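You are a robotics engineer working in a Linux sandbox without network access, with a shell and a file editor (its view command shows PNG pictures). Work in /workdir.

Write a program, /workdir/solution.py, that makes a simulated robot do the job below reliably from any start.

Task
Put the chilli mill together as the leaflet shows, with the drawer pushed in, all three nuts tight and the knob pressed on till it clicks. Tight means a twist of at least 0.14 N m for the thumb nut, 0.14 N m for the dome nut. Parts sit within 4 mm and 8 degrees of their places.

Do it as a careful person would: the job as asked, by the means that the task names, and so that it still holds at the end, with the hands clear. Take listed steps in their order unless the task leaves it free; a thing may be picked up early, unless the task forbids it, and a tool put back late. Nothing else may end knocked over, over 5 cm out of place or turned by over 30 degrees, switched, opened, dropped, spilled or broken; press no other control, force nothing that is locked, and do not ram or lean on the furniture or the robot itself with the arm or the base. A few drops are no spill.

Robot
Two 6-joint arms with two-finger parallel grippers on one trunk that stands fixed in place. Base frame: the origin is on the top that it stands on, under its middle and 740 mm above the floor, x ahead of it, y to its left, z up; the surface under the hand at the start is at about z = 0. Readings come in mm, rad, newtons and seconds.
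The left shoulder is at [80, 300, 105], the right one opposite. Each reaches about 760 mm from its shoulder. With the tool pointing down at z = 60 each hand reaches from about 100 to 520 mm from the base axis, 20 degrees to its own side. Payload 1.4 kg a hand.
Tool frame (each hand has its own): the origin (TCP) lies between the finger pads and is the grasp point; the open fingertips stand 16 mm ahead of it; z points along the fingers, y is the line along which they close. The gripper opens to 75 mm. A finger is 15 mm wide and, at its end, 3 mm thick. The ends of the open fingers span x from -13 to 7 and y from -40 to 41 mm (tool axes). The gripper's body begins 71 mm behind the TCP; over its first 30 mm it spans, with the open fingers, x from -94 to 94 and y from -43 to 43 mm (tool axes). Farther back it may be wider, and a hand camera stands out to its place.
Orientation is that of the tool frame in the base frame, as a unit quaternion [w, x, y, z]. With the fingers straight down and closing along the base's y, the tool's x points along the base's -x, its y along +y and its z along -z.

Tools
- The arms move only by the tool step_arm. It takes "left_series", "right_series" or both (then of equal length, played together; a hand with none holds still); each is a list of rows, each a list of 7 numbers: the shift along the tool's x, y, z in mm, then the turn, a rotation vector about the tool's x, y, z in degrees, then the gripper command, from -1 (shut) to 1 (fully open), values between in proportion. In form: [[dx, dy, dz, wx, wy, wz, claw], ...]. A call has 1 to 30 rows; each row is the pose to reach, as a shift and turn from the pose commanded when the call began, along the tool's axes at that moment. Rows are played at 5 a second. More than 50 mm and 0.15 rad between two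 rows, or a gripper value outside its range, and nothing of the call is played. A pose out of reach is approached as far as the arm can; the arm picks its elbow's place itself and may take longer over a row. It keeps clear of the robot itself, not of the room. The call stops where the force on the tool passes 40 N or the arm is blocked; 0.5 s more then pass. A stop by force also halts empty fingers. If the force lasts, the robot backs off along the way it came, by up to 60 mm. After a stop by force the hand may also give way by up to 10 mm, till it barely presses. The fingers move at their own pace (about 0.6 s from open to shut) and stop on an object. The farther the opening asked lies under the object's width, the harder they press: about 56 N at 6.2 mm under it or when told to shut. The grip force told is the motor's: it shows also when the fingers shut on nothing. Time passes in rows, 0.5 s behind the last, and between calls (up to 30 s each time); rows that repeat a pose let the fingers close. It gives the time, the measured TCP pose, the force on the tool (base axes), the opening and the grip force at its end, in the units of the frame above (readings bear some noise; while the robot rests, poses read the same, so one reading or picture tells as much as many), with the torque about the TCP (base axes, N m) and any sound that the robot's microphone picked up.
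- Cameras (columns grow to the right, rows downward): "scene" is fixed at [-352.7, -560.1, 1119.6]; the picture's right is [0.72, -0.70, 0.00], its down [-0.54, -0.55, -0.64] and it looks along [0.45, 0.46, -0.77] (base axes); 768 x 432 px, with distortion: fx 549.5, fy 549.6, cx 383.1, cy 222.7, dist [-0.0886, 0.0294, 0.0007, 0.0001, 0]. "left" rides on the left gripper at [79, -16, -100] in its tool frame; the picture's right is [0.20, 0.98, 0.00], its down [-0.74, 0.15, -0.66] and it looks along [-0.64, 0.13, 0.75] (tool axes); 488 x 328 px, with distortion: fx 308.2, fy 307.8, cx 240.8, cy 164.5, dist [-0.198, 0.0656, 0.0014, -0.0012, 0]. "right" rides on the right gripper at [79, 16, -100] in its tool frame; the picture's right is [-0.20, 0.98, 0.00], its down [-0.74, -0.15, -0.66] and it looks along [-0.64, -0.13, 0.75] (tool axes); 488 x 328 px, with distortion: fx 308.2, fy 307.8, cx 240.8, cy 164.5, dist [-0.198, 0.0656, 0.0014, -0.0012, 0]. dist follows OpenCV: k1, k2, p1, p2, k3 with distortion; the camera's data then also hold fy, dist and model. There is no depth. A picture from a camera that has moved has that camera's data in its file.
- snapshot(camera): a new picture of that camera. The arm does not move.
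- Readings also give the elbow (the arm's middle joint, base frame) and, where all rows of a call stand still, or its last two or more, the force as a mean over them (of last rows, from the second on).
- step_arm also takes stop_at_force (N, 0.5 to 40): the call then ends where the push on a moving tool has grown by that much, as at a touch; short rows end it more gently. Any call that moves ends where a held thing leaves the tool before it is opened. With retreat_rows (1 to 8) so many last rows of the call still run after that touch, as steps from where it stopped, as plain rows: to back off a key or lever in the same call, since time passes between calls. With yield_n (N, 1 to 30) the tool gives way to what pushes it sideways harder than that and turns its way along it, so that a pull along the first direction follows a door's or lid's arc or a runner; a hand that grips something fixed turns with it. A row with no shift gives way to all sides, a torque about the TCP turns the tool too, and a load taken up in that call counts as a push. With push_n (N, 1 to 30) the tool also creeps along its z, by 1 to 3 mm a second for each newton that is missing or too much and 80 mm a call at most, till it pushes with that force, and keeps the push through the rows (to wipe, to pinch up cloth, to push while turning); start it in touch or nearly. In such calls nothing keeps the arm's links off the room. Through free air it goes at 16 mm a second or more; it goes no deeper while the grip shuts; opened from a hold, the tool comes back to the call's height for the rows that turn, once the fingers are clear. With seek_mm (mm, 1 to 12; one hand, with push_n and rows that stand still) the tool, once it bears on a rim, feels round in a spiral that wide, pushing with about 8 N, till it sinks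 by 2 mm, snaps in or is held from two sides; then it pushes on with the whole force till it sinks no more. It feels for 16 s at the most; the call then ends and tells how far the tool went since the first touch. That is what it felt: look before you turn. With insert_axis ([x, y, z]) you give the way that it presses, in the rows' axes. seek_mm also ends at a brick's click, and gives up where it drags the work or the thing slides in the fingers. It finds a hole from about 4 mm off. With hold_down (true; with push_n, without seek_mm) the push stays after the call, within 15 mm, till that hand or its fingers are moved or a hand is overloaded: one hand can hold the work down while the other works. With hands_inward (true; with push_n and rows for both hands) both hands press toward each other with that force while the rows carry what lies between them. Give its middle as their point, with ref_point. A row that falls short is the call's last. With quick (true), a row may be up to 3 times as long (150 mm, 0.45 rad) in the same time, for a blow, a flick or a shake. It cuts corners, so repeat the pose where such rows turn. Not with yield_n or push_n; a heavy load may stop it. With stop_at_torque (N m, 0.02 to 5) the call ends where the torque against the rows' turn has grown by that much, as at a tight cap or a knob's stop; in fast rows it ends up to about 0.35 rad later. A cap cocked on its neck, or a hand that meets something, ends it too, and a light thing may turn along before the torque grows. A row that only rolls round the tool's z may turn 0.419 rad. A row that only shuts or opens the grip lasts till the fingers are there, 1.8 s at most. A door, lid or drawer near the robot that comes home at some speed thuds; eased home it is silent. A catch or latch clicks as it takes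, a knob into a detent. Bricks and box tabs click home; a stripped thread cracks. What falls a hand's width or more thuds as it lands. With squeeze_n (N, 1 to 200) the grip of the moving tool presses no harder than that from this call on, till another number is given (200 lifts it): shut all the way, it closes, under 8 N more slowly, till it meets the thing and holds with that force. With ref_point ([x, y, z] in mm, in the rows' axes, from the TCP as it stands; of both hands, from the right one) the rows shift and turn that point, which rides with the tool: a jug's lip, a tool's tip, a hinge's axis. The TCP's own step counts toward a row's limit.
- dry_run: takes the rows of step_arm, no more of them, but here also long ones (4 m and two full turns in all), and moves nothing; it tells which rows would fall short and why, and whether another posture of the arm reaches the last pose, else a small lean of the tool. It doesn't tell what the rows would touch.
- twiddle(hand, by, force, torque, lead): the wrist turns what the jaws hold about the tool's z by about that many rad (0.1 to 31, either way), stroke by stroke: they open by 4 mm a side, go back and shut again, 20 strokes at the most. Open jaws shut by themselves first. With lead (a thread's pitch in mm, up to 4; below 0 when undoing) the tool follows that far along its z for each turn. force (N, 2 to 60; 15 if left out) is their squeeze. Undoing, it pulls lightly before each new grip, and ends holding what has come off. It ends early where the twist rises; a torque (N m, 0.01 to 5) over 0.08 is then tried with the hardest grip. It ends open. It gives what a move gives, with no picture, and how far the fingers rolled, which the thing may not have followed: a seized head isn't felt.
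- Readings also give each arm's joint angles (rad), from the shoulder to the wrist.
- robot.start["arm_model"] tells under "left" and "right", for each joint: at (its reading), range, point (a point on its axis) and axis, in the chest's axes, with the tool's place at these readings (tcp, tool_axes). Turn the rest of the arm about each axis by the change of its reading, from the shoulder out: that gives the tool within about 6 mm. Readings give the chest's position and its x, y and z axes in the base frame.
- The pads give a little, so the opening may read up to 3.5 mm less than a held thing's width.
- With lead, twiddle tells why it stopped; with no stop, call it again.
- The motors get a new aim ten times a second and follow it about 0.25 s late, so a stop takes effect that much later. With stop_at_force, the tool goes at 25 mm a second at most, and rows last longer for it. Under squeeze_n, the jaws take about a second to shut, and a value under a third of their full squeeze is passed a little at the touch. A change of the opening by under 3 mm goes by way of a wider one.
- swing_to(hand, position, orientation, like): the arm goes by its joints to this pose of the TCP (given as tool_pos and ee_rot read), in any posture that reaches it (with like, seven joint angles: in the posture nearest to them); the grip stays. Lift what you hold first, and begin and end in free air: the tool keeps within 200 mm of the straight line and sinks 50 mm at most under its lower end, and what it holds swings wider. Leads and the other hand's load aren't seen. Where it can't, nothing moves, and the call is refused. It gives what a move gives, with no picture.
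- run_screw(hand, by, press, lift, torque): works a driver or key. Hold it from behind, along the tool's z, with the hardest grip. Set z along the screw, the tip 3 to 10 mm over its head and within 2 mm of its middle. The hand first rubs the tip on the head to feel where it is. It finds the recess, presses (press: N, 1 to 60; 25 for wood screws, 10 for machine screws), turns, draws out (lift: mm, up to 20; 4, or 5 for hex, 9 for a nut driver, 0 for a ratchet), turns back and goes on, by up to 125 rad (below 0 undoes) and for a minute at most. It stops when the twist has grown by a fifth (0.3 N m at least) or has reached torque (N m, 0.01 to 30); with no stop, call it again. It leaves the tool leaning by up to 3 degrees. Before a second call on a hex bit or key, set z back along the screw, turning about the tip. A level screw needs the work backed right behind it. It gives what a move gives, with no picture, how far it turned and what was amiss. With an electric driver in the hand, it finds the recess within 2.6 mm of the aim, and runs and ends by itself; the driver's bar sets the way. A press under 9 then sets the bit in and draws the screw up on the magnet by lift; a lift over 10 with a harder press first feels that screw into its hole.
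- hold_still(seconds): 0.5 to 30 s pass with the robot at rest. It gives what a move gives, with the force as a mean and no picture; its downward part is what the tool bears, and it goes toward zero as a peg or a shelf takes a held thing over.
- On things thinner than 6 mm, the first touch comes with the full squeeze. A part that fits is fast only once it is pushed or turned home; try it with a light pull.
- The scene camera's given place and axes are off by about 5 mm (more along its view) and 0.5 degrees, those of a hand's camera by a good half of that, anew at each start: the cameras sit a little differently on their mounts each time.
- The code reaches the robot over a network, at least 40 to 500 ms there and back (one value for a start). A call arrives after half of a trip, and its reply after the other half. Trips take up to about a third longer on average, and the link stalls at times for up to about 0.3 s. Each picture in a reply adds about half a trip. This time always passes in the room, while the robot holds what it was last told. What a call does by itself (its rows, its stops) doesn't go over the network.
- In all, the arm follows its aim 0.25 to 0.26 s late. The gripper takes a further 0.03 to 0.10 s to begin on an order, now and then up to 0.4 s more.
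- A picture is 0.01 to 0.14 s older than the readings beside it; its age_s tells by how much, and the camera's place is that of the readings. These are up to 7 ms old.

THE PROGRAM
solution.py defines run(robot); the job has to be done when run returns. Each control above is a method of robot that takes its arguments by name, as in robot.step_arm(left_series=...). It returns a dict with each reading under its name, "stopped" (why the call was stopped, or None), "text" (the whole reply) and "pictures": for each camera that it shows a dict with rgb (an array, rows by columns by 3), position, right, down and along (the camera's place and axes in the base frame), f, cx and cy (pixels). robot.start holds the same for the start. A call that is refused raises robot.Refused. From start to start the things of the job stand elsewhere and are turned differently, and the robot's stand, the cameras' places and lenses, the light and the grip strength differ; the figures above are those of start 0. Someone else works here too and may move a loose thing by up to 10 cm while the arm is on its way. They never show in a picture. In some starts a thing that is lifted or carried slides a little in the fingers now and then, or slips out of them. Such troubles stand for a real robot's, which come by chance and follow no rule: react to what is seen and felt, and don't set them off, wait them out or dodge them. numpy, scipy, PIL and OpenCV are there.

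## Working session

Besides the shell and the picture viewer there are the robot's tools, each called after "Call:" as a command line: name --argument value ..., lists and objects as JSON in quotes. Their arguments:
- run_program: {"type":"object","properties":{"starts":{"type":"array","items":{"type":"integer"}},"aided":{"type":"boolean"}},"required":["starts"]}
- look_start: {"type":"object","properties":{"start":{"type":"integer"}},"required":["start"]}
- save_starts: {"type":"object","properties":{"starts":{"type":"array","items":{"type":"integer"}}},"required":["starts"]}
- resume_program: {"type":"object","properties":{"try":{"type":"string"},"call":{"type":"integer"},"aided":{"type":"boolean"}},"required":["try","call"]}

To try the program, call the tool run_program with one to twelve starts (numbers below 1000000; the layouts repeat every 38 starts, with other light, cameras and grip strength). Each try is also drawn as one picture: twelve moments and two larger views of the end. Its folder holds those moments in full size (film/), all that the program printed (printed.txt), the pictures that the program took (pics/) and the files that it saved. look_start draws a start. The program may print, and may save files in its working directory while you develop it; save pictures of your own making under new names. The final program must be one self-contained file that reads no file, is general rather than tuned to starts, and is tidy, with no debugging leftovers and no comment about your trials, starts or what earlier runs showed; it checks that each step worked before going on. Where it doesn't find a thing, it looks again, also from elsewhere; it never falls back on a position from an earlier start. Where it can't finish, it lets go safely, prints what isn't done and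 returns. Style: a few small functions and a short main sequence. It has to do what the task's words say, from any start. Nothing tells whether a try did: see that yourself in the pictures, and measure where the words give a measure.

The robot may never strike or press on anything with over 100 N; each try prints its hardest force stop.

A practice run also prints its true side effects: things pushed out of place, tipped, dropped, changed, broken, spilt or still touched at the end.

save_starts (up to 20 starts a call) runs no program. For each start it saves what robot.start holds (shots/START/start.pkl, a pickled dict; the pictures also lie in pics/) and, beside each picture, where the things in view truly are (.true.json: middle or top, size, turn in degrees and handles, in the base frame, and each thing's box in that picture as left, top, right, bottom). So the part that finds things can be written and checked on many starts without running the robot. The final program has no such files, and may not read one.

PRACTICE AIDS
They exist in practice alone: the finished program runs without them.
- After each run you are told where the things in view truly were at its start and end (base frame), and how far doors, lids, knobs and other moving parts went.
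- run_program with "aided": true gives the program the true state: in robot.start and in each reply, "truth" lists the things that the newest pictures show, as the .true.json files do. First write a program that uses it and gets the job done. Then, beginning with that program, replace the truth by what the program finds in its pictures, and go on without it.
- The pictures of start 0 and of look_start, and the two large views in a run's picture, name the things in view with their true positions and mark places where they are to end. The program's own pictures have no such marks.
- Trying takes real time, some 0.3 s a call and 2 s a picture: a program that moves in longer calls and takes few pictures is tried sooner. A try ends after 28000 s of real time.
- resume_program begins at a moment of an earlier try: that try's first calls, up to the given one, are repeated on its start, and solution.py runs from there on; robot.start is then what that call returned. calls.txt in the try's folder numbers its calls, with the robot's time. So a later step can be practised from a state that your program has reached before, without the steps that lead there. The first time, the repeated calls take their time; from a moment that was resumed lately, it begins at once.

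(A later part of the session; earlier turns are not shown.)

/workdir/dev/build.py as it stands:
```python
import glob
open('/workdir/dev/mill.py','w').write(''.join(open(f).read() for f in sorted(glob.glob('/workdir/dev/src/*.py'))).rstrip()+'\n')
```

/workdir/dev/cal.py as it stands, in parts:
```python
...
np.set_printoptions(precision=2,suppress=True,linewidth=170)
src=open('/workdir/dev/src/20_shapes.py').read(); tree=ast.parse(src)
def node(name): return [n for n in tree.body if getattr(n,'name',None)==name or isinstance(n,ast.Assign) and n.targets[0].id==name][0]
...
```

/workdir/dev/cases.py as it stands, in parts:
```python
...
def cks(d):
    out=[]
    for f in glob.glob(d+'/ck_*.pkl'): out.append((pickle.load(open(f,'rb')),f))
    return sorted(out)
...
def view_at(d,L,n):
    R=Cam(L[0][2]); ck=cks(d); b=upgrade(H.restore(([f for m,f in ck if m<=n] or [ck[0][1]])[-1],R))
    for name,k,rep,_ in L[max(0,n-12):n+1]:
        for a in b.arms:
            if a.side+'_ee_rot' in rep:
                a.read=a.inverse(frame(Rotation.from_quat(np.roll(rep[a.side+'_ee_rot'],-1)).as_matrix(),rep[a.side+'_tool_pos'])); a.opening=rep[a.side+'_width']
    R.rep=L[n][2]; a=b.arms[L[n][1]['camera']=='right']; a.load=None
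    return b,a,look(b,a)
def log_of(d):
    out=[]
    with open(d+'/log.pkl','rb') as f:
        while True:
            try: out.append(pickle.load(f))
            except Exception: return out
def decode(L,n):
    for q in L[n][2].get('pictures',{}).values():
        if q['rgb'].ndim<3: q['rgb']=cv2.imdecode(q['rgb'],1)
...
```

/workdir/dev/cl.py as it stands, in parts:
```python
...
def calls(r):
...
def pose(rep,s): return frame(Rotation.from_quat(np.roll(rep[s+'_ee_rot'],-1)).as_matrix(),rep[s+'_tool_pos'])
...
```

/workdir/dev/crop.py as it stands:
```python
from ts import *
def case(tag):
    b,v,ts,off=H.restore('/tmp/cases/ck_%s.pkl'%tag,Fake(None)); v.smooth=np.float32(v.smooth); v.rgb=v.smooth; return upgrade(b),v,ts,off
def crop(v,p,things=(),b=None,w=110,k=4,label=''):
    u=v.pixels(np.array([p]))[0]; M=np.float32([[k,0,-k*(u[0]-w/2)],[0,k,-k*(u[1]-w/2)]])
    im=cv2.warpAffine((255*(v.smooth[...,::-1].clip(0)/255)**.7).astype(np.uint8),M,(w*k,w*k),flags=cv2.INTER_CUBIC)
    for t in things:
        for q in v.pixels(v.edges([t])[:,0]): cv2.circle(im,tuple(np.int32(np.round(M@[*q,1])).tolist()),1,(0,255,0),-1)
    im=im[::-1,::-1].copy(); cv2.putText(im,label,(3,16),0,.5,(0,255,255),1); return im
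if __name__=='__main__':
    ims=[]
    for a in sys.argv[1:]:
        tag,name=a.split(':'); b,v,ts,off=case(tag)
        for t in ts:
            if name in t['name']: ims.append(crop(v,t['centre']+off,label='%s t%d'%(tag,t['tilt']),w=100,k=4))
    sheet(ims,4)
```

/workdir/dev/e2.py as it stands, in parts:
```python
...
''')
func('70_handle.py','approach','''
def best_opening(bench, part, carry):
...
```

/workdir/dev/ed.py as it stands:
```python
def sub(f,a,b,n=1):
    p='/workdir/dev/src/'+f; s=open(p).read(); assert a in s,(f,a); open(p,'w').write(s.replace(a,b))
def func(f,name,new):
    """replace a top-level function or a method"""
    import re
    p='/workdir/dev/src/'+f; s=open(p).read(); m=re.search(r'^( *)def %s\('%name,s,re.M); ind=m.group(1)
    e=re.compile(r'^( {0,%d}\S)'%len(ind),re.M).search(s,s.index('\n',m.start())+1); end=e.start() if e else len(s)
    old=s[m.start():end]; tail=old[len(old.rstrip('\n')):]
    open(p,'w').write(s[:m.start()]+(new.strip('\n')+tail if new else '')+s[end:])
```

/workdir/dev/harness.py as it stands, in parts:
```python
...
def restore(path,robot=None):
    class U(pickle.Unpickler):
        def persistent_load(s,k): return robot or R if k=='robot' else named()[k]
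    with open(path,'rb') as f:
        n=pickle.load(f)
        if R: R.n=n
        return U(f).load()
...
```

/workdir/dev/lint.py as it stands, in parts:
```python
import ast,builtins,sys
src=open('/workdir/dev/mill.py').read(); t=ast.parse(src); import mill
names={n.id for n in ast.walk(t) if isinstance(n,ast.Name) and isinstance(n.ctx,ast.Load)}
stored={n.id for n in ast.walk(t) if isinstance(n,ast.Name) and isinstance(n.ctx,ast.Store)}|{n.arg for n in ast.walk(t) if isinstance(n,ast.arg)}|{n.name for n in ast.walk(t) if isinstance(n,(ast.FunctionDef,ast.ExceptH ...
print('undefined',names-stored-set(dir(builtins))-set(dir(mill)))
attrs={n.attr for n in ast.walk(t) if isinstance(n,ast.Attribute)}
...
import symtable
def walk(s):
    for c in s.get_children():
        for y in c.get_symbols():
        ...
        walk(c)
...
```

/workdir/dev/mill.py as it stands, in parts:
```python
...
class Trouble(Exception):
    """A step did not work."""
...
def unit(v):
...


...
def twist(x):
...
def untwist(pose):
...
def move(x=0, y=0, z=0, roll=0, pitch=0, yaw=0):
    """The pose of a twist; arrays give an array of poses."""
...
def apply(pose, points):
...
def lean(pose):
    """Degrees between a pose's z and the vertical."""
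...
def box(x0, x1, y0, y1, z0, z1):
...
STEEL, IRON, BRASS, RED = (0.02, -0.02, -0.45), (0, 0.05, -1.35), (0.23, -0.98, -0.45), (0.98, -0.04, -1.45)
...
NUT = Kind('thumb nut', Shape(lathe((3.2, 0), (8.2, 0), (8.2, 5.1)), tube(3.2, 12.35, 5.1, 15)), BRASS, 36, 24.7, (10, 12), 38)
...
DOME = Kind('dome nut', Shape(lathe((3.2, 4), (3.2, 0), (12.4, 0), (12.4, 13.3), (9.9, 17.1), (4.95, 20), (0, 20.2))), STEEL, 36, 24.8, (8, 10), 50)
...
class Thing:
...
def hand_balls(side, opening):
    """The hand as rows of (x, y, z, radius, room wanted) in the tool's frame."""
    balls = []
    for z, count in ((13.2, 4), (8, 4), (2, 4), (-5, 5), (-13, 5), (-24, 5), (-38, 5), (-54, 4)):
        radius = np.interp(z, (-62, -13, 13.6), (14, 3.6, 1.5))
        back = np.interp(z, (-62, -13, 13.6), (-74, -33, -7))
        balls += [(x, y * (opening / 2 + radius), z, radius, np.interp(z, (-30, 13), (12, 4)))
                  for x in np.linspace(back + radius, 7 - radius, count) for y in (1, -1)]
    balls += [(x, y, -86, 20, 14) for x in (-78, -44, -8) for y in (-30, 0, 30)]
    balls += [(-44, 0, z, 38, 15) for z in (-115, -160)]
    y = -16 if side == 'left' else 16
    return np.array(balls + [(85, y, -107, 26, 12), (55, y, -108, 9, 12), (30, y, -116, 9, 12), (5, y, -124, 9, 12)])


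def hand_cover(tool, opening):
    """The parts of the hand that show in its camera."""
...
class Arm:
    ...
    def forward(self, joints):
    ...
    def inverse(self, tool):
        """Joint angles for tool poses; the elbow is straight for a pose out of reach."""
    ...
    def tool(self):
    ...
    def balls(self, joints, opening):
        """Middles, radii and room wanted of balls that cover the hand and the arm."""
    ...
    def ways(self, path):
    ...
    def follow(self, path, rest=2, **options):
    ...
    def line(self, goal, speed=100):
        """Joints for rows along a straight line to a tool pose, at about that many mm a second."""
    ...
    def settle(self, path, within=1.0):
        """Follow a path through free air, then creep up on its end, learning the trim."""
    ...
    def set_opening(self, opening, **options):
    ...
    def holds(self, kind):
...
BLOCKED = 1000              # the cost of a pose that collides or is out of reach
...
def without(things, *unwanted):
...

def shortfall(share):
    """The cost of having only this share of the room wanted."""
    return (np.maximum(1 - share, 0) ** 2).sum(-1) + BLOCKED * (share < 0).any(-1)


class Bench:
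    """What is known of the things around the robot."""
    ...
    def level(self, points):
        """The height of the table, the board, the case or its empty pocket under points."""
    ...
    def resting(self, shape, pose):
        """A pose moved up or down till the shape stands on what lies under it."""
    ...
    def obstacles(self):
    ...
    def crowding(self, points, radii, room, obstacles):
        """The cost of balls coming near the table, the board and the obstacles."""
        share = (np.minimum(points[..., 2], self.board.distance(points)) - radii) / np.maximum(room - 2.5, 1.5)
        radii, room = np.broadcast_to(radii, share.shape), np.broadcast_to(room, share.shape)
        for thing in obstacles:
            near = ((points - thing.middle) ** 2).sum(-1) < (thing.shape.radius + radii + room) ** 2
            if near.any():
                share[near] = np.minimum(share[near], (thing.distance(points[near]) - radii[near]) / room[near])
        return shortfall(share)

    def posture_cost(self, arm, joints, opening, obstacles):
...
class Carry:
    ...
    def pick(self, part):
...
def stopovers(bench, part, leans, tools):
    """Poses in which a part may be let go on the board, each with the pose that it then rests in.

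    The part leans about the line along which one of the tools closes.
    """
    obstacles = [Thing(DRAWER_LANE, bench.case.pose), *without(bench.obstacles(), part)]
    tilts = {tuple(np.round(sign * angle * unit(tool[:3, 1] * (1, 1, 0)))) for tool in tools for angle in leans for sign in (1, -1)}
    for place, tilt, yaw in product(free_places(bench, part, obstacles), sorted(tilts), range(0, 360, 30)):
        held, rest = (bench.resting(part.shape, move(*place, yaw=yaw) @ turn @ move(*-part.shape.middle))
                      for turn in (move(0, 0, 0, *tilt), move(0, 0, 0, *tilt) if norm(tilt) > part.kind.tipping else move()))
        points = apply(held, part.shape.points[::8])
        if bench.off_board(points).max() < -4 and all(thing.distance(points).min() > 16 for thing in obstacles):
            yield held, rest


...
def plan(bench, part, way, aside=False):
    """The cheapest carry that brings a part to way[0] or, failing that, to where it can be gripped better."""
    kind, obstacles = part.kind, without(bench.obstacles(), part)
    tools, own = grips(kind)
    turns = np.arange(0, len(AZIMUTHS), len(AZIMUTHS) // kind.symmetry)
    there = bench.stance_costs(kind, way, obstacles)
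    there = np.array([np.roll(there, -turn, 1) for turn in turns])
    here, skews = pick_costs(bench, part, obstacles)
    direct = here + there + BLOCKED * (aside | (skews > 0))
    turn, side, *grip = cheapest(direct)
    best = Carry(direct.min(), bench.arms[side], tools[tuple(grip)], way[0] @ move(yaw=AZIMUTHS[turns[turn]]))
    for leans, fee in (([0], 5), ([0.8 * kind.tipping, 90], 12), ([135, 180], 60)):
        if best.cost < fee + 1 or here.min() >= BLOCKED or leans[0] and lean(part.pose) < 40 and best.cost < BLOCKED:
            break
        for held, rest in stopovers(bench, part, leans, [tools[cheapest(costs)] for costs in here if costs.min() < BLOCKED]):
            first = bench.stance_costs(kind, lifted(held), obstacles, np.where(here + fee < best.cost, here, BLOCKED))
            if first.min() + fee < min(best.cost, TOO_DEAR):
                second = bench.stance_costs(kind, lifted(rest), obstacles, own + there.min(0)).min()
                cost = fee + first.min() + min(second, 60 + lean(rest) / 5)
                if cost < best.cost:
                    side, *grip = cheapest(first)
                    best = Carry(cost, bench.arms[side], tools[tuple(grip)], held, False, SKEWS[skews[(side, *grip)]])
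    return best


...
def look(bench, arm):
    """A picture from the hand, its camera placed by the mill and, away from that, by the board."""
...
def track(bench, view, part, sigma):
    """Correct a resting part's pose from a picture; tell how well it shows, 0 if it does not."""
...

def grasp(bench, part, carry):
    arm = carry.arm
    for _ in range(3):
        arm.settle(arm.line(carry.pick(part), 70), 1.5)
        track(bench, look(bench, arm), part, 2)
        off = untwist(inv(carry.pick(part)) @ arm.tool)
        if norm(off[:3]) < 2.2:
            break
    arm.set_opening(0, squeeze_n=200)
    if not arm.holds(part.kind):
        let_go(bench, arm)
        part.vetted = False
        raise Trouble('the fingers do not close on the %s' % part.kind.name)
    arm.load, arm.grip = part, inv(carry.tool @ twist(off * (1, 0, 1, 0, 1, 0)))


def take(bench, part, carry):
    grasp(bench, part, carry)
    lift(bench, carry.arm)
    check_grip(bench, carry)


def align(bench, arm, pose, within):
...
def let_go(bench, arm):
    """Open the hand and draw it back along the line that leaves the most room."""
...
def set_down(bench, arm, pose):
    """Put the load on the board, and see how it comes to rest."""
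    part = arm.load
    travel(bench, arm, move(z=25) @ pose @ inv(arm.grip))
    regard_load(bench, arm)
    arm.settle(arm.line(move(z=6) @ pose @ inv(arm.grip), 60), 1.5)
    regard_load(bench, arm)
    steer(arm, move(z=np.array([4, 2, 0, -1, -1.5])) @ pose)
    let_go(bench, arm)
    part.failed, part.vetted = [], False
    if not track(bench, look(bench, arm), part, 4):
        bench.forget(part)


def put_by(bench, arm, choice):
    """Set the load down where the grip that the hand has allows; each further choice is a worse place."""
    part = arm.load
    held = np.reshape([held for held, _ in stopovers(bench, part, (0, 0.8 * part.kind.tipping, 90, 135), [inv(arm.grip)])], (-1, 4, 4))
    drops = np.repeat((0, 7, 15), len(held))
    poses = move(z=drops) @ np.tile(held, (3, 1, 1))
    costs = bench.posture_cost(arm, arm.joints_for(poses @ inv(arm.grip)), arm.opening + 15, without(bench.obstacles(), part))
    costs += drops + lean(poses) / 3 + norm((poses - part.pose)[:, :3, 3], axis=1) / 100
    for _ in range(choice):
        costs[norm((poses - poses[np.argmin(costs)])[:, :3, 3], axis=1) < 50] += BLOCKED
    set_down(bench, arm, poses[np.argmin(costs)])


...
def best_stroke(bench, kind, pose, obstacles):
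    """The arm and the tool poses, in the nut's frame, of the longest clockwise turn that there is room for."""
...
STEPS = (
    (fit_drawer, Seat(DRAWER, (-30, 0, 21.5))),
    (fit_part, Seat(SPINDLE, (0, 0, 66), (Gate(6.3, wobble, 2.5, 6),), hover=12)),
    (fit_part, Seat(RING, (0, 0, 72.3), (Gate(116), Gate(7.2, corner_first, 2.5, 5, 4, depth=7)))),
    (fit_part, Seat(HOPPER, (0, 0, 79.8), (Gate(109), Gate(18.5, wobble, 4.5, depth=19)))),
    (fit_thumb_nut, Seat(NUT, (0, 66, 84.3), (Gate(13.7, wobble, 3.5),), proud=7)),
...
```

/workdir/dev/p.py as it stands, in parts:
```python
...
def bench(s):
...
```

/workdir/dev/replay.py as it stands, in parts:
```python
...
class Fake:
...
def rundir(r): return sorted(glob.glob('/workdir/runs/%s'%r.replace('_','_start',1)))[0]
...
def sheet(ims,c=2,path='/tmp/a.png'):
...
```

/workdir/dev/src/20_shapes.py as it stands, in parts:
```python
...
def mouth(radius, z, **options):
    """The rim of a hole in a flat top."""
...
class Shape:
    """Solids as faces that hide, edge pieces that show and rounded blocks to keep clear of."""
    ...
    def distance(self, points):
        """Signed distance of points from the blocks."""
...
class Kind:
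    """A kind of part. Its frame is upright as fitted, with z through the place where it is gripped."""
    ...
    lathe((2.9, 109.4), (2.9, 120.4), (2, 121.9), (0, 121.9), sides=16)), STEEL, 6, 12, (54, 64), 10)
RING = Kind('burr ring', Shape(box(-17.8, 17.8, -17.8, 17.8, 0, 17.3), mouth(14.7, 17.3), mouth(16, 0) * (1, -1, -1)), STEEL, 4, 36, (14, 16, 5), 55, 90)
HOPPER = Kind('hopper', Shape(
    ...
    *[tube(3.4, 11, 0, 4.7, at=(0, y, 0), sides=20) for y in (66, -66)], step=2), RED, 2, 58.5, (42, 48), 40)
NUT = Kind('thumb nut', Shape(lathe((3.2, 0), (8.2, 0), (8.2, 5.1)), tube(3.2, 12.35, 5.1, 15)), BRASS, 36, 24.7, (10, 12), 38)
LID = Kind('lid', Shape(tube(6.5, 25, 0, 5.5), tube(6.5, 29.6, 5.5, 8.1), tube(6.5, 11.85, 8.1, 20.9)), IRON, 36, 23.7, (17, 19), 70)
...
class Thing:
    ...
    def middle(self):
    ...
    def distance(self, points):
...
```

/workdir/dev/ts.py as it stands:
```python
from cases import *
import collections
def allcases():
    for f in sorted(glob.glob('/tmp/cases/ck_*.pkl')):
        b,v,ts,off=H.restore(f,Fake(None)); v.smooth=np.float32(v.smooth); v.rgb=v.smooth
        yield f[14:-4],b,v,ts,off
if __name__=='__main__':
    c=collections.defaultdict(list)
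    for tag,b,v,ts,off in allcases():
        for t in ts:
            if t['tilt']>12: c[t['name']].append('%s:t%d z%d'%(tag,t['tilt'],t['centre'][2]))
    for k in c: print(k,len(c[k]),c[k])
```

View /tmp/a.png

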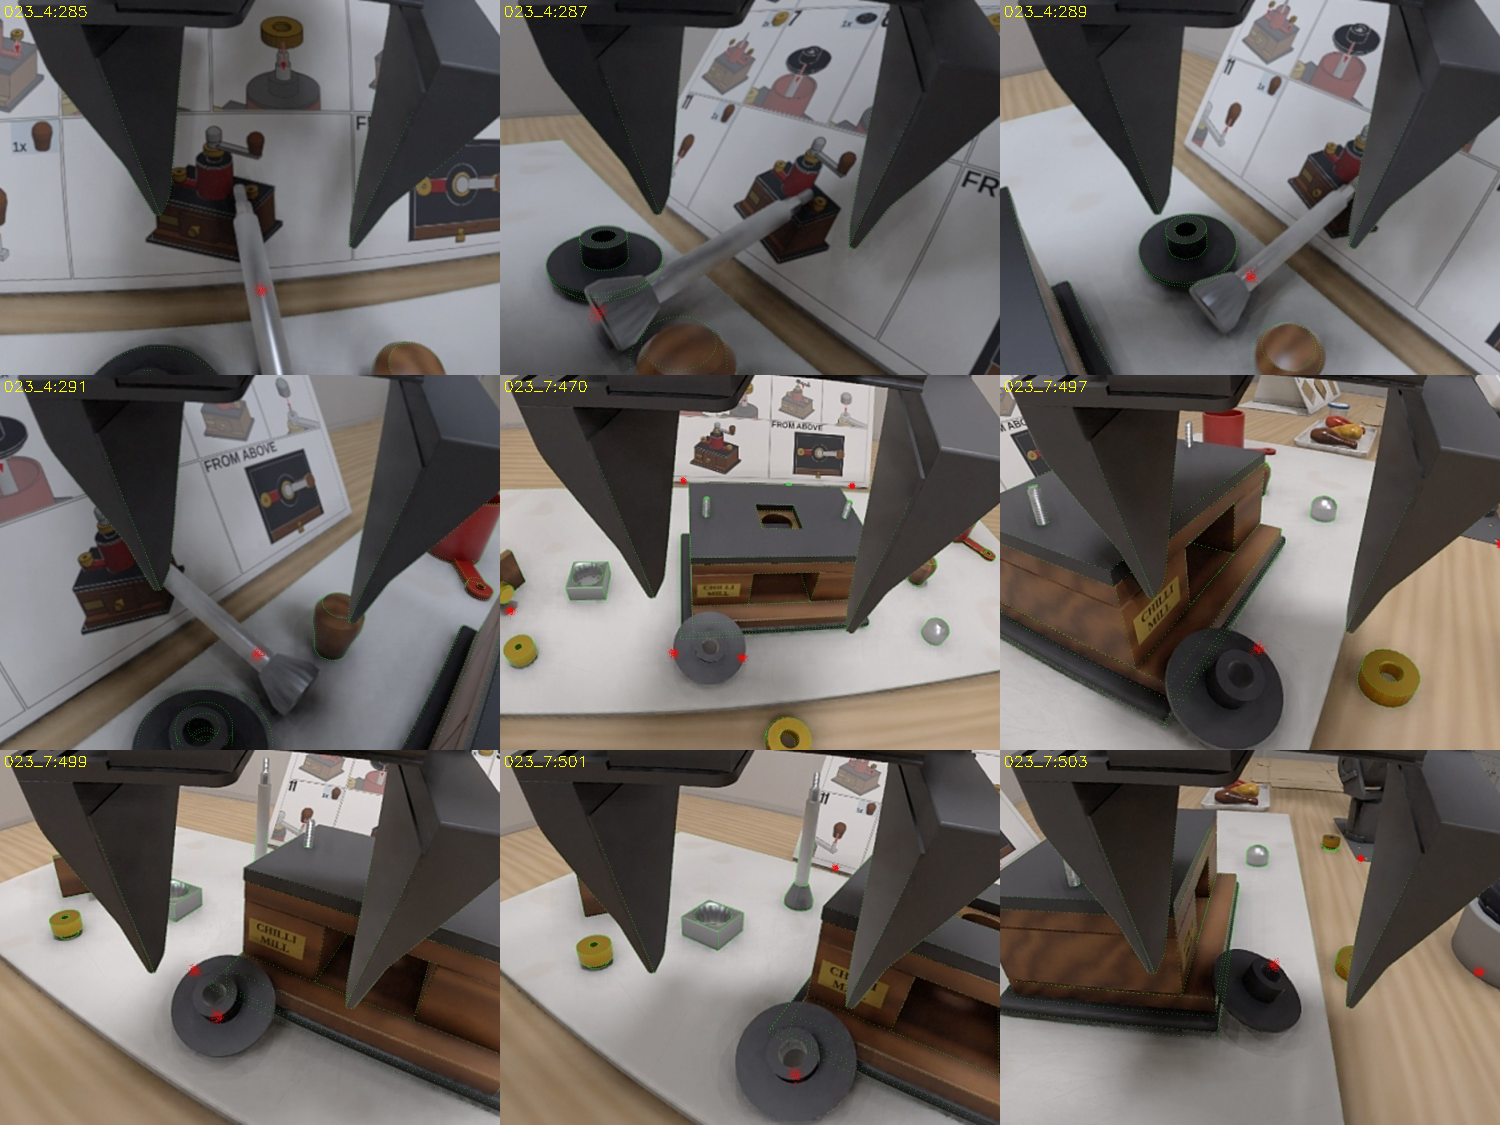

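```bash
cd /workdir/dev; cat ed.py; cat r4.py; cat p.py; cat > /tmp/e.py <<'E'
import sys; sys.path.insert(0,'/workdir/dev')
from ed import *
sub('40_arm',"""    balls += [(x, y, -86, 20, 14) for x in (-78, -44, -8) for y in (-30, 0, 30)]
""","""    balls += [(x, y, -86, 20, 14) for x in (-78, -44, -8) for y in (-30, 0, 30)]
    balls += [(-88, y, -66, 10, 10) for y in (-42, -14, 14, 42)]
""")
func('40_arm','settle','''    def settle(self, path, within=1.0, limit=5):
        """Follow a path, then creep up on its end, learning the trim; tell whether the tool has come to stick."""
        trim = self.trim
        for count in range(6):
            way = self.ways(path)[-1]
            reply = self.follow(path, rest=1)
            path, miss = path[-1:], np.clip(path[-1] - self.read, -0.012, 0.012) * (abs(way) == 1)
            self.trim = np.clip(0.97 * self.trim + 0.35 * np.array([miss, miss * way]), -0.012, 0.012)
            leaning = reply['stopped'] or 'leant on' in reply['text']
            off = np.inf if leaning else norm((self.forward(path[0]) - self.forward(self.read))[:3, 3])
            if off < within:
                return False
            if leaning or count > 1 and off > 10:
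                break
        sticking = off > within + 0.7
        if sticking:
            self.trim = trim / 2
        if off > limit:
            raise Trouble('the %s arm does not get to its place' % self.side)
        return sticking
''')
func('70_handle','grasp','''def grasp(bench, part, carry):
    """Close the hand on a part. If the fingertips stick on what it stands on, lift them and aim higher."""
    arm, rise, sticking = carry.arm, 0, False
    for _ in range(4):
        if sticking:
            rise += 1.5
            arm.follow(arm.line(move(z=8) @ arm.tool))
        sticking = arm.settle(arm.line(move(z=rise) @ carry.pick(part), 70), 1.5, limit=10)
        track(bench, look(bench, arm), part, 2)
        miss = norm((move(z=rise) @ carry.pick(part) - arm.tool)[:3, 3])
        if miss < 2.2 + rise / 3:
            break
    if miss > 6:
        raise Trouble('the hand does not get to the %s' % part.kind.name)
    off = untwist(inv(carry.pick(part)) @ arm.tool)
    arm.set_opening(0, squeeze_n=200)
    if not arm.holds(part.kind):
        let_go(bench, arm)
        part.vetted = False
        raise Trouble('the fingers do not close on the %s' % part.kind.name)
    arm.load, arm.grip = part, inv(carry.tool @ twist(off * (1, 0, 1, 0, 1, 0)))
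''')
sub('20_shapes',"""RING = Kind('burr ring', Shape(box(-17.8, 17.8, -17.8, 17.8, 0, 17.3), mouth(14.7, 17.3), mouth(16, 0) * (1, -1, -1)), STEEL, 4, 36, (14, 16, 5), 55, 90)""",
"""RING = Kind('burr ring', Shape(box(-17.8, 17.8, -17.8, 17.8, 0, 17.3), mouth(14.7, 17.3), mouth(14.7, 0) * (1, -1, -1)),
            STEEL, 4, 36, (14, 16), 55, 90, reversible=True)""")
sub('20_shapes',"BRASS, 36, 24.7, (10, 12), 38)","BRASS, 36, 24.7, (10, 12, 6), 38)")
sub('70_handle',"arm.settle(arm.line(move(z=6) @ pose @ inv(arm.grip), 60), 1.5)","arm.settle(arm.line(move(z=6) @ pose @ inv(arm.grip), 60), 1.5, limit=10)")
E
python /tmp/e.py; python build.py; python lint.py
```

```text
def sub(f,a,b,n=1):
    p='/workdir/dev/src/'+f; s=open(p).read(); assert a in s,(f,a); open(p,'w').write(s.replace(a,b))
def func(f,name,new):
    """replace a top-level function or a method"""
    import re
    p='/workdir/dev/src/'+f; s=open(p).read(); m=re.search(r'^( *)def %s\('%name,s,re.M); ind=m.group(1)
    e=re.compile(r'^( {0,%d}\S)'%len(ind),re.M).search(s,s.index('\n',m.start())+1); end=e.start() if e else len(s)
    old=s[m.start():end]; tail=old[len(old.rstrip('\n')):]
    open(p,'w').write(s[:m.start()]+(new.strip('\n')+tail if new else '')+s[end:])
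"""plan from every rest of every kind at random places"""
from p import *
rng=np.random.default_rng(int(sys.argv[1]))
for s in map(int,sys.argv[2:]):
  for f,seat in STEPS[:5]+STEPS[6:]:
    b=bench(s); kind=seat.kind; out=[]; t=time.time()
    b.loose=[q for q in b.loose if q.kind is not kind]
    for tilt in rests(kind)[1:]:
        if abs(lean(tilt)-30)<1 or abs(lean(tilt)-55)<1 or abs(lean(tilt)-125)<1: continue
        for _ in range(50):
            pose=b.resting(kind.shape,b.board.pose@move(rng.uniform(-150,150),rng.uniform(-370,370),yaw=rng.uniform(0,360))@tilt@move(*-kind.shape.middle)); pts=apply(pose,kind.shape.points)
            if all(o.distance(pts).min()>8 for o in b.obstacles()): break
        p=Thing(kind.shape,pose,kind); b.loose.append(p); txt='%d:'%lean(pose)
        for k in range(4):
            c=plan(b,p,way(b,seat)); txt+=' %s%.0f'%(c.arm.side[0],c.cost)
            if c.final or c.cost>=BLOCKED: break
            txt+='>%d'%lean(c.goal); p.pose=c.goal if lean(c.goal)>kind.tipping else b.resting(p.shape,move(*c.goal[:3,3],yaw=heading(c.goal)))
        out.append(txt); b.loose.remove(p)
    print(s,kind.name,'%.0fs'%(time.time()-t),' | '.join(out),flush=True)
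import sys; sys.path.insert(0,'/workdir/dev')
from replay import *
import pickle,time
def way(b,seat):
    G=b.case.pose@move(*seat.place)
    return G@move([-64,-103,-103],[0,18,-18],[0,5,5],yaw=[0,-11,11]) if seat.kind is DRAWER else lifted(G,seat.gates[0].height+seat.hover+6)
def bench(s):
    if s>=100: d=rundir('019_%d'%(s-100)); return H.restore(d+'/ck_0.pkl',Fake(pickle.load(open(d+'/log.pkl','rb'))[2]))
    b=Bench(Fake(pickle.load(open(f'/workdir/shots/{s}/start.pkl','rb')))); from_truth(b,shot_truth(s)); return b
if __name__=='__main__':
  for s in map(int,sys.argv[1:]):
    b=bench(s); out=[]; t=time.time()
    for f,seat in STEPS:
        kind=seat.kind; ps=[p for p in b.loose if p.kind is kind]; G=b.case.pose@move(*seat.place)
        if not ps: out.append('-'); b.fitted.append(Thing(kind.shape,G,kind)); continue
        p=ps[0]; txt=kind.name[:3]
        try:
            for k in range(3):
                c=plan(b,p,way(b,seat)); txt+=' %s%.0f/%d'%(c.arm.side[0],c.cost,180-lean(c.tool))
                if c.final and c.cost<BLOCKED: break
                txt+='s%d>%d'%(lean(c.skew),lean(c.goal)); p.pose=c.goal if lean(c.goal)>kind.tipping else b.resting(p.shape,move(*c.goal[:3,3],yaw=heading(c.goal)))
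                if c.cost>=BLOCKED: raise Trouble
        except Trouble: txt+=' XXX'
        if not(c.final and c.cost<3 and k==0): out.append(txt)
        b.loose.remove(p); p.pose=G; b.fitted.append(p)
    print(s,'%.0fs'%(time.time()-t),' | '.join(out),flush=True)
undefined set()
unused ['run', 'run']
2071 lines; longest 153Traceback (most recent call last):
  File "/tmp/e.py", line 3, in <module>
    sub('40_arm',"""    balls += [(x, y, -86, 20, 14) for x in (-78, -44, -8) for y in (-30, 0, 30)]
    ~~~^^^^^^^^^^^^^^^^^^^^^^^^^^^^^^^^^^^^^^^^^^^^^^^^^^^^^^^^^^^^^^^^^^^^^^^^^^^^^^^^^^^^^^^^^^^^^
    ""","""    balls += [(x, y, -86, 20, 14) for x in (-78, -44, -8) for y in (-30, 0, 30)]
    ^^^^^^^^^^^^^^^^^^^^^^^^^^^^^^^^^^^^^^^^^^^^^^^^^^^^^^^^^^^^^^^^^^^^^^^^^^^^^^^^^^^^^^^
        balls += [(-88, y, -66, 10, 10) for y in (-42, -14, 14, 42)]
        ^^^^^^^^^^^^^^^^^^^^^^^^^^^^^^^^^^^^^^^^^^^^^^^^^^^^^^^^^^^^
    """)
    ^^^^
  File "/workdir/dev/ed.py", line 2, in sub
    p='/workdir/dev/src/'+f; s=open(p).read(); assert a in s,(f,a); open(p,'w').write(s.replace(a,b))
                               ~~~~^^^
FileNotFoundError: [Errno 2] No such file or directory: '/workdir/dev/src/40_arm'
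```

```bash
cd /workdir/dev; sed -i "s#p='/workdir/dev/src/'+f;#p='/workdir/dev/src/'+f.replace('.py','')+'.py';#" ed.py; python /tmp/e.py; python build.py; python lint.py; cat > /tmp/t.py <<'E'
import sys; sys.path.insert(0,'/workdir/dev')
from cl import *
from cases import cks
for r,n,side in (('023_9',428,1),('023_9',438,1),('023_5',217,1),('023_5',461,1),('023_6',453,0),('023_4',134,0),('023_2',436,1),('023_2',693,0),('023_3',123,0),('023_5',110,0)):
    d=rundir(r); L=calls(d); f=[f for m,f in cks(d) if m<=n][-1]; b=H.restore(f,Fake(L[0][2])); b=b[0] if isinstance(b,tuple) else b
    a=b.arms[side]; a.read=a.inverse(pose(L[n][2],a.side)); T=a.tool; w=L[n][2][a.side+'_width']
    P=apply(T,np.array([(-94,0,-58),(-94,0,-71),(-72,w/2+10,-62),(-72,-w/2-10,-62),(6.5,w/2,13.6),(6.5,-w/2,13.6),(-5,w/2,13.6),(-5,-w/2,13.6),(108,0,-82)]))
    p,rad,room=a.balls(a.read,w); near=sorted((round((t.distance(p)-rad).min(),1),int((t.distance(p)-rad).argmin()),t.kind.name if t.kind else t.middle.round()) for t in b.obstacles())[:2]
    print(r,n,'tilt %.0f'%(180-lean(T)),'x up %.2f'%T[2,0],(P[:,2]-b.level(P).clip(0,10)).round(1),near)
E
python /tmp/t.py
```

```text
undefined set()
unused ['run', 'run']
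2085 lines; longest 152
023_9 428 tilt 45 x up 0.70 [  8.3  17.6  26.4  17.   18.2  18.6  10.1  10.5 157.7] [(np.float64(14.5), 91, array([  58., -296.,   70.])), (np.float64(26.6), 72, array([ 264., -496.,    6.]))]
023_9 438 tilt 41 x up 0.65 [  8.1  18.   24.3  26.7  18.6  20.3  11.1  12.8 158.1] [(np.float64(-0.0), 84, 'crank'), (np.float64(13.2), 91, array([  58., -296.,   70.]))]
023_5 217 tilt 46 x up 0.72 [  0.2   9.3  18.3  19.3  22.   22.7  13.8  14.5 161.8] [(np.float64(1.4), 84, 'hopper'), (np.float64(13.3), 65, 'thumb nut')]
023_5 461 tilt 47 x up 0.69 [ 15.2  24.1  54.6  21.4  44.2  25.8  36.3  17.9 170.1] [(np.float64(17.2), 91, array([  59., -310.,   70.])), (np.float64(22.7), 100, array([630., -46., 112.]))]
023_6 453 tilt 66 x up 0.92 [  0.3   5.5  21.9  22.2  63.5  63.6  53.   53.1 194.9] [(np.float64(12.9), 84, array([303.,  79.,  59.])), (np.float64(19.6), 91, array([ 57., 317.,  70.]))]
023_4 134 tilt 32 x up 0.53 [ 10.4  21.4  26.   24.7  12.9  11.9   6.8   5.8 147.1] [(np.float64(-4.6), 6, array([ 62., 306.,  70.])), (np.float64(7.4), 81, array([307., 117.,  59.]))]
023_2 436 tilt 40 x up 0.60 [ 13.7  23.7  24.2  35.7  15.7  22.5   8.8  15.6 153. ] [(np.float64(4.5), 63, 'hopper'), (np.float64(6.8), 80, array([303.,  10.,  59.]))]
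023_2 693 tilt 16 x up 0.28 [ 55.2  67.6  63.6  66.8  23.5  25.9  20.3  22.7 144.9] [(np.float64(-1.8), 81, 'hopper'), (np.float64(8.2), 87, array([ 60., 301.,  70.]))]
023_3 123 tilt 16 x up -0.28 [106.4 118.9 104.4 103.9   9.9   9.5  13.1  12.7  73.3] [(np.float64(0.5), 87, array([301.,  13.,  59.])), (np.float64(12.0), 0, 'burr ring')]
023_5 110 tilt 39 x up -0.63 [134.6 144.7 124.2 123.3  15.9  15.3  23.2  22.5  15.4] [(np.float64(4.2), 15, 'dome nut'), (np.float64(11.0), 91, array([ 59., 290.,  70.]))]
```

```bash
cd /workdir/dev; export OPENBLAS_NUM_THREADS=1; cp mill.py /tmp/mill_new.py; cat > /tmp/e.py <<'E'
import sys; sys.path.insert(0,'/workdir/dev')
from ed import *
func('50_plan','shortfall','''def shortfall(share, bulk=0):
    """The cost of having only this share of the room wanted; what is bulky minds the last bit the most."""
    lack = np.maximum(1 - share, 0)
    return (lack ** 2 + bulk * lack ** 6).sum(-1) + BLOCKED * (share < 0).any(-1)
''')
sub('50_plan',"        return shortfall(share)\n","        return shortfall(share.clip(-0.1), radii)\n")
sub('50_plan',"""        held, rest = (bench.resting(part.shape, move(*place, yaw=yaw) @ turn @ move(*-part.shape.middle))
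                      for turn in (move(0, 0, 0, *tilt), move(0, 0, 0, *tilt) if norm(tilt) > part.kind.tipping else move()))
""","""        angle = norm(tilt)
        final = 0 if angle <= part.kind.tipping else 90 if abs(angle - 90) < 16 else angle
        held, rest = (bench.resting(part.shape, move(*place, yaw=yaw) @ move(0, 0, 0, *a * unit(np.array(tilt))) @ move(*-part.shape.middle))
                      for a in (angle, final))
""")
sub('50_plan',"([0.8 * kind.tipping, 90], 12), ([135, 180], 60)","([0.8 * kind.tipping, 90], 12), ([104], 20), ([135, 180], 60)")
sub('70_handle',"(0, 0.8 * part.kind.tipping, 90, 135)","(0, 0.8 * part.kind.tipping, 90, 104, 135, 180)")
E
python /tmp/e.py; python build.py; sed -i 's/p.pose=c.goal if lean(c.goal)>kind.tipping else b.resting(p.shape,move(\*c.goal\[:3,3\],yaw=heading(c.goal)))/p.pose=after(b,p,c.goal)/' p.py r4.py; sed -i 's/^def bench(s):/def after(b,p,G):\n    a=lean(G); h=unit(np.cross((0,0,1),G[:3,2])); f=0 if a<=p.kind.tipping else 90 if abs(a-90)<16 else a; m=apply(G,p.shape.middle)[0]\n    return b.resting(p.shape,move(*m)@twist([0,0,0,*(f-a)*h])@move(*-m)@G)\ndef bench(s):/' p.py; (timeout 550 python p.py $(seq 0 18) > /tmp/p1.txt 2>&1 &  timeout 550 python r4.py 1 0 3 > /tmp/r1.txt 2>&1; wait); cat /tmp/p1.txt /tmp/r1.txt
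```

```text
0 5s dra l5/15s0>0 l0/15 | bur r4/45 | - | -
1 10s - | bur l6/30
2 6s dra l5/15s0>0 l0/15 | bur l4/45 | cra l3/37
3 8s bur l13/7s0>0 r4/45
4 14s bur l4/45 | spa l6/14s0>0 l0/22 | cra l11/37s0>0 l0/30
5 8s bur l4/45 | - | cra l6/7s0>0 r1/30 | dom l6/37
6 10s bur l4/45 | cra r6/7s0>0 l0/30
7 5s dra l4/7 | bur r4/45
8 6s bur r5/45 | cra l3/22 | dom l5/45
9 6s dra l5/7 | bur r7/45
10 10s dra l5/15s0>0 l0/15 | bur l6/30
11 13s bur r4/45 | thu r20/37s36>0 l1/37
12 9s dra l5/15s0>0 l0/15 | bur l7/45 | -
13 22s bur l6/30 | cra r6/7s0>0 l0/30 | dom r9/0s12>0 l0/30
14 9s bur l4/45 | cra r5/7s0>0 l0/30
15 10s dra l5/15s0>0 l0/15 | bur r9/22s0>0 r4/45
16 12s bur r5/45 | dom r13/7s12>0 r0/30
17 14s dra l5/15s0>0 l0/15 | bur l7/45 | cra r5/7s0>0 r0/30 | kno r6/74
18 13s bur r9/0s0>0 r4/45 | cra r5/7s0>0 r0/30
0 drawer 50s 89: l103>89 l102>89 l102>89 l102>89 | 177: r102>89 r102>89 r20>0 r0 | 89: l27>39 l0 | 111: r10>0 r0 | 72: l6>0 l0 | 111: r14>39 r0 | 89: r17>0 r0
0 spindle 1s 96: r2
0 burr ring 1s 89: l8>0 l1
0 hopper 7s 180: l22>90 r1 | 89: r2
0 thumb nut 19s 50: r1 | 89: l16>90 l1 | 180: l27>90 r1
0 lid 0s 180: l1000
0 spacer ring 0s 89: r2
0 crank 24s 89: r27>35 r0 | 117: r48>90 l4 | 89: l1000 | 117: l28>35 l0 | 171: r36>104 l2 | 153: r29>90 l1
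0 dome nut 11s 92: r7 | 180: r24>90 r1
0 knob 9s 81: l1 | 179: r24>90 r2
3 drawer 29s 89: r7>0 r0 | 177: l99>89 l15>39 r0 | 89: l17>0 l0 | 111: r15>39 r0 | 72: l5>0 l0 | 111: l30>39 r1 | 89: l18>0 l0
3 spindle 0s 96: l1
3 burr ring 4s 89: l22>89 l3
3 hopper 9s 180: r23>90 r1 | 89: l2
3 thumb nut 14s 51: l0 | 89: l16>90 l1 | 180: l25>90 l1
3 lid 0s 180: l1000
3 spacer ring 0s 89: r2
3 crank 23s 89: l1000 | 117: r29>35 l0 | 89: l1000 | 117: l31>90 l1 | 171: l38>104 r1 | 152: r31>89 r1
3 dome nut 9s 92: l2 | 180: r30>90 r3
3 knob 11s 81: r2 | 180: l24>90 l1
```

```bash
cd /workdir/dev; export OPENBLAS_NUM_THREADS=1; cat build.py; mkdir -p /tmp/old; cat src_023/*.py > /tmp/old/mill.py; cat > /tmp/pall.py <<'E'
import sys; sys.path.insert(0,sys.argv[1]); import mill; sys.path.insert(0,'/workdir/dev')
from p import *
for s in map(int,sys.argv[2:]):
    b=bench(s); out=[]
    for f,seat in STEPS:
        kind=seat.kind; ps=[p for p in b.loose if p.kind is kind]; G=b.case.pose@move(*seat.place)
        if not ps: b.fitted.append(Thing(kind.shape,G,kind)); continue
        p=ps[0]; txt=kind.name[-4:]
        for k in range(3):
            c=plan(b,p,way(b,seat)); txt+=' %s%.0f/%d'%(c.arm.side[0],c.cost,180-lean(c.tool))
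            if c.final or c.cost>=BLOCKED: break
            p.pose=after(b,p,c.goal)
        out.append(txt); b.loose.remove(p); p.pose=G; b.fitted.append(p)
        if kind in (NUT,DOME):
            a,t=best_stroke(b,kind,G,without(b.obstacles(),p)); out[-1]+=' [%s%d/%d]'%(a.side[0],len(t),180-lean(t[0]))
    print(s,' | '.join(out),flush=True)
E
(python /tmp/pall.py /tmp/old 0 2 4 6 8 9 12 17 > /tmp/p1.txt & python /tmp/pall.py /workdir/dev 0 2 4 6 8 9 12 17 > /tmp/p2.txt; wait); paste -d'\n' /tmp/p1.txt /tmp/p2.txt
```

```text
import glob
open('/workdir/dev/mill.py','w').write(''.join(open(f).read() for f in sorted(glob.glob('/workdir/dev/src/*.py'))).rstrip()+'\n')
0 awer l5/15 l0/15 | ndle l0/22 | ring l2/37 | pper r0/37 |  nut l1/45 [l8/30] | lid l0/30 | ring l0/29 | rank r0/30 | knob r0/30
0 awer l5/15 l0/15 | ndle l0/22 | ring r4/45 | pper r0/37 |  nut l1/45 [l8/30] | lid l0/30 | ring l0/29 | rank r0/30 | knob r0/30
2 awer l5/15 l0/15 | ndle l0/22 | ring l2/37 | pper r0/37 |  nut l0/22 [l8/30] |  nut r0/22 [r8/30] | lid l0/30 | ring r2/67 | rank l3/37 |  nut r1/30 [l7/45] | knob r0/30
2 awer l5/15 l0/15 | ndle l0/22 | ring l4/45 | pper r0/37 |  nut l0/22 [l8/30] |  nut r0/22 [r8/30] | lid l0/30 | ring r2/67 | rank l3/37 |  nut r1/30 [l7/45] | knob r0/30
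4 awer l0/7 | ndle l0/15 | ring l2/37 | pper l0/37 |  nut l0/22 [l7/30] |  nut l0/15 [r8/37] | lid l0/22 | ring l6/14 l0/22 | rank l11/37 l0/30 |  nut l0/30 [l7/52] | knob l0/30
4 awer l1/7 | ndle l0/15 | ring l4/45 | pper l0/37 |  nut l0/22 [l7/30] |  nut l0/15 [r8/37] | lid l0/22 | ring l6/14 l0/22 | rank l11/37 l0/30 |  nut l0/30 [l7/45] | knob l0/30
6 awer l1/7 | ndle l0/15 | ring l2/37 | pper r1/45 |  nut l0/22 [l8/30] |  nut r0/22 [r8/30] | lid l0/22 | ring l0/22 | rank r5/7 l0/30 |  nut r0/37 [l7/52] | knob r0/30
6 awer l1/7 | ndle l0/15 | ring l4/45 | pper r1/45 |  nut l0/22 [l7/30] |  nut r0/22 [r8/37] | lid l0/22 | ring l0/22 | rank r6/7 l0/30 |  nut r0/37 [l7/52] | knob r0/30
8 awer l0/15 | ndle l0/22 | ring r2/37 | pper r0/37 |  nut l0/22 [l8/30] |  nut r0/22 [r8/30] | lid l0/30 | ring l0/29 | rank l3/22 |  nut r5/45 [l7/45] | knob r0/30
8 awer l0/15 | ndle l0/22 | ring r5/45 | pper r0/37 |  nut l0/22 [l8/30] |  nut r0/22 [r8/30] | lid l0/30 | ring l0/29 | rank l3/22 |  nut l5/45 [l7/45] | knob r0/30
9 awer l1/7 | ndle l0/22 | ring r5/45 | pper r0/37 |  nut r2/22 [l8/30] |  nut r0/22 [r8/30] | lid r0/30 | ring l0/30 | rank r0/30 |  nut l0/29 [l7/45] | knob r0/30
9 awer l5/7 | ndle l0/22 | ring r7/45 | pper r0/37 |  nut r2/22 [l8/30] |  nut r0/22 [r8/30] | lid r0/30 | ring l0/30 | rank r0/30 |  nut l0/29 [l7/45] | knob r0/30
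12 awer l5/15 l0/15 | ndle l0/30 | ring r2/37 | pper r0/30 |  nut r1/15 [l8/30] |  nut r0/22 [r8/30] | lid r1/45 | ring r0/22 | rank r1/30 | knob r0/30
12 awer l5/15 l0/15 | ndle l0/30 | ring l7/45 | pper r0/30 |  nut r1/15 [l8/37] |  nut r0/22 [r7/30] | lid r1/45 | ring r0/22 | rank r1/30 | knob r0/30
17 awer l5/15 l0/15 | ndle l0/30 | ring l3/45 | pper r0/30 |  nut r0/15 [l8/30] |  nut r0/15 [r8/30] | lid r0/22 | ring l0/37 | rank r5/7 r0/30 |  nut r0/29 [r7/45] | knob r6/74
17 awer l5/15 l0/15 | ndle l0/30 | ring l7/45 | pper r0/30 |  nut r0/15 [l8/37] |  nut r0/15 [r7/30] | lid r0/22 | ring l0/37 | rank r5/7 r0/30 |  nut r0/29 [r7/45] | knob r6/74
```

```bash
cd /workdir/dev; export OPENBLAS_NUM_THREADS=1; grep -h "plan \['burr ring'\]" ../runs/022_*/out.txt | awk '{print $7,$8,$9,$10}' | tr '\n' ';'; cat > /tmp/t.py <<'E'
import sys; sys.path.insert(0,'/workdir/dev')
from cl import *
from cases import *
H.log=lambda *a:0
c=[]
for d in sorted(glob.glob('/workdir/runs/022_*')):
    L=log_of(d); b=Bench(Fake(L[0][2]))
    for n,(name,k,rep,_) in enumerate(L):
        for a in b.arms:
            if a.side+'_ee_rot' in rep: a.read=a.inverse(pose(rep,a.side))
        if name=='snapshot' and k['camera']!='scene':
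            a=b.arms[k['camera']=='right']; T=a.twin.tool; q=apply(inv(a.tool@a.mount),apply(T,np.array([[-50,0,-60.]])))[0]
            if q[2]>50 and abs(q[0])<.6*q[2] and abs(q[1])<.4*q[2]:
                e=apply(inv(T),(a.tool@a.mount)[None,:3,3])[0]-(-50,0,-60); c.append((round(norm(e)),d[-8:],n,unit(e).round(2)))
c.sort(key=lambda x:x[0])
for x in c[:40]: print(x)
E
python /tmp/t.py
```

```text
left 1.6 tilt 38;left 1.9 tilt 38;left 6.8 tilt 0;left 1.8 tilt 38;left 1.7 tilt 38;right 6.6 tilt 45;right 3.6 tilt 45;right 5.4 tilt 8;right 1.6 tilt 38;left 1.9 tilt 38;left 1001.1 tilt 38;left 1001.1 tilt 38;left 1001.1 tilt 38;left 1001.1 tilt 38;left 1001.1 tilt 38;left 1001.1 tilt 38;left 1001.1 tilt 38;left 1001.1 tilt 38;left 11.2 tilt 8;left 1001.1 tilt 38;left 1001.1 tilt 38;left 1001.1 tilt 38;left 1001.1 tilt 38;left 1001.1 tilt 38;left 1001.1 tilt 38;left 1001.1 tilt 38;left 3.0 tilt 45;left 2.0 tilt 45;right 2.0 tilt 38;left 6.1 tilt 30;left 5.4 tilt 8;left 1.7 tilt 38;(185, '_start42', 808, array([-0.14,  0.83,  0.54]))
(203, '_start42', 663, array([-0.11,  0.9 ,  0.43]))
(203, '_start48', 658, array([-0.02,  0.91,  0.4 ]))
(204, '_start47', 562, array([-0.01,  0.88,  0.48]))
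(209, '_start47', 643, array([-0.03,  0.84,  0.54]))
(232, '_start47', 647, array([ 0.12, -0.87,  0.49]))
(233, 'start113', 785, array([-0.31,  0.51,  0.8 ]))
(233, 'start113', 791, array([-0.31,  0.5 ,  0.81]))
(233, 'start113', 794, array([-0.31,  0.5 ,  0.81]))
(233, 'start113', 797, array([-0.31,  0.5 ,  0.81]))
(234, 'start113', 782, array([-0.32,  0.51,  0.8 ]))
(234, 'start113', 788, array([-0.31,  0.49,  0.81]))
(234, 'start113', 800, array([-0.31,  0.49,  0.82]))
(234, 'start113', 803, array([-0.3 ,  0.49,  0.82]))
(234, 'start113', 832, array([-0.29,  0.49,  0.82]))
(235, 'start113', 806, array([-0.29,  0.5 ,  0.82]))
(235, 'start113', 809, array([-0.3 ,  0.5 ,  0.82]))
(235, 'start113', 812, array([-0.3 ,  0.49,  0.82]))
(235, 'start113', 815, array([-0.29,  0.49,  0.82]))
(235, 'start113', 834, array([-0.29,  0.49,  0.82]))
(235, 'start113', 836, array([-0.29,  0.49,  0.82]))
(235, 'start113', 838, array([-0.29,  0.49,  0.82]))
(236, 'start113', 818, array([-0.3 ,  0.48,  0.82]))
(236, 'start113', 820, array([-0.29,  0.49,  0.82]))
(236, 'start113', 822, array([-0.29,  0.5 ,  0.82]))
(236, 'start113', 824, array([-0.29,  0.49,  0.82]))
(236, 'start113', 826, array([-0.29,  0.49,  0.82]))
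(236, 'start113', 828, array([-0.29,  0.5 ,  0.82]))
(236, 'start113', 830, array([-0.29,  0.5 ,  0.82]))
(242, '_start71', 776, array([-0.12, -0.9 ,  0.43]))
(243, '_start77', 716, array([-0.49,  0.19,  0.85]))
(244, '_start42', 681, array([-0.33,  0.32,  0.89]))
(244, '_start77', 704, array([-0.49,  0.2 ,  0.85]))
(244, '_start77', 710, array([-0.49,  0.19,  0.85]))
(244, '_start77', 713, array([-0.48,  0.19,  0.85]))
(244, '_start77', 719, array([-0.49,  0.19,  0.85]))
(244, '_start77', 722, array([-0.48,  0.18,  0.86]))
(244, '_start77', 725, array([-0.49,  0.18,  0.85]))
(244, '_start77', 728, array([-0.48,  0.18,  0.86]))
(244, '_start77', 732, array([-0.48,  0.18,  0.86]))
```

```bash
cd /workdir/dev; export OPENBLAS_NUM_THREADS=1; cat > /tmp/t.py <<'E'
import sys; sys.path.insert(0,'/workdir/dev')
from cl import *
from cases import *
from crop import crop
H.log=lambda *a:0
ims=[]
for r,n in (('022_42',808),('022_48',658),('022_47',647),('022_113',785)):
    d=rundir(r); L=log_of(d); decode(L,n); b,a,v=view_at(d,L,n); T=a.twin.tool; w=a.twin.opening
    things=hand_cover(T,w)[:2]+[Thing(Shape(box(-94,12,-43,43,-101,-71)),T)]
    ims.append(crop(v,apply(T,np.array([[-30,0,-60.]]))[0],things,w=300,k=2,label=r)); ims.append(crop(v,apply(T,np.array([[-30,0,-60.]]))[0],w=300,k=2))
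sheet(ims[0::2][:3]+ims[1::2][:3],3)
E
python /tmp/t.py
```

```text
(no output)
```

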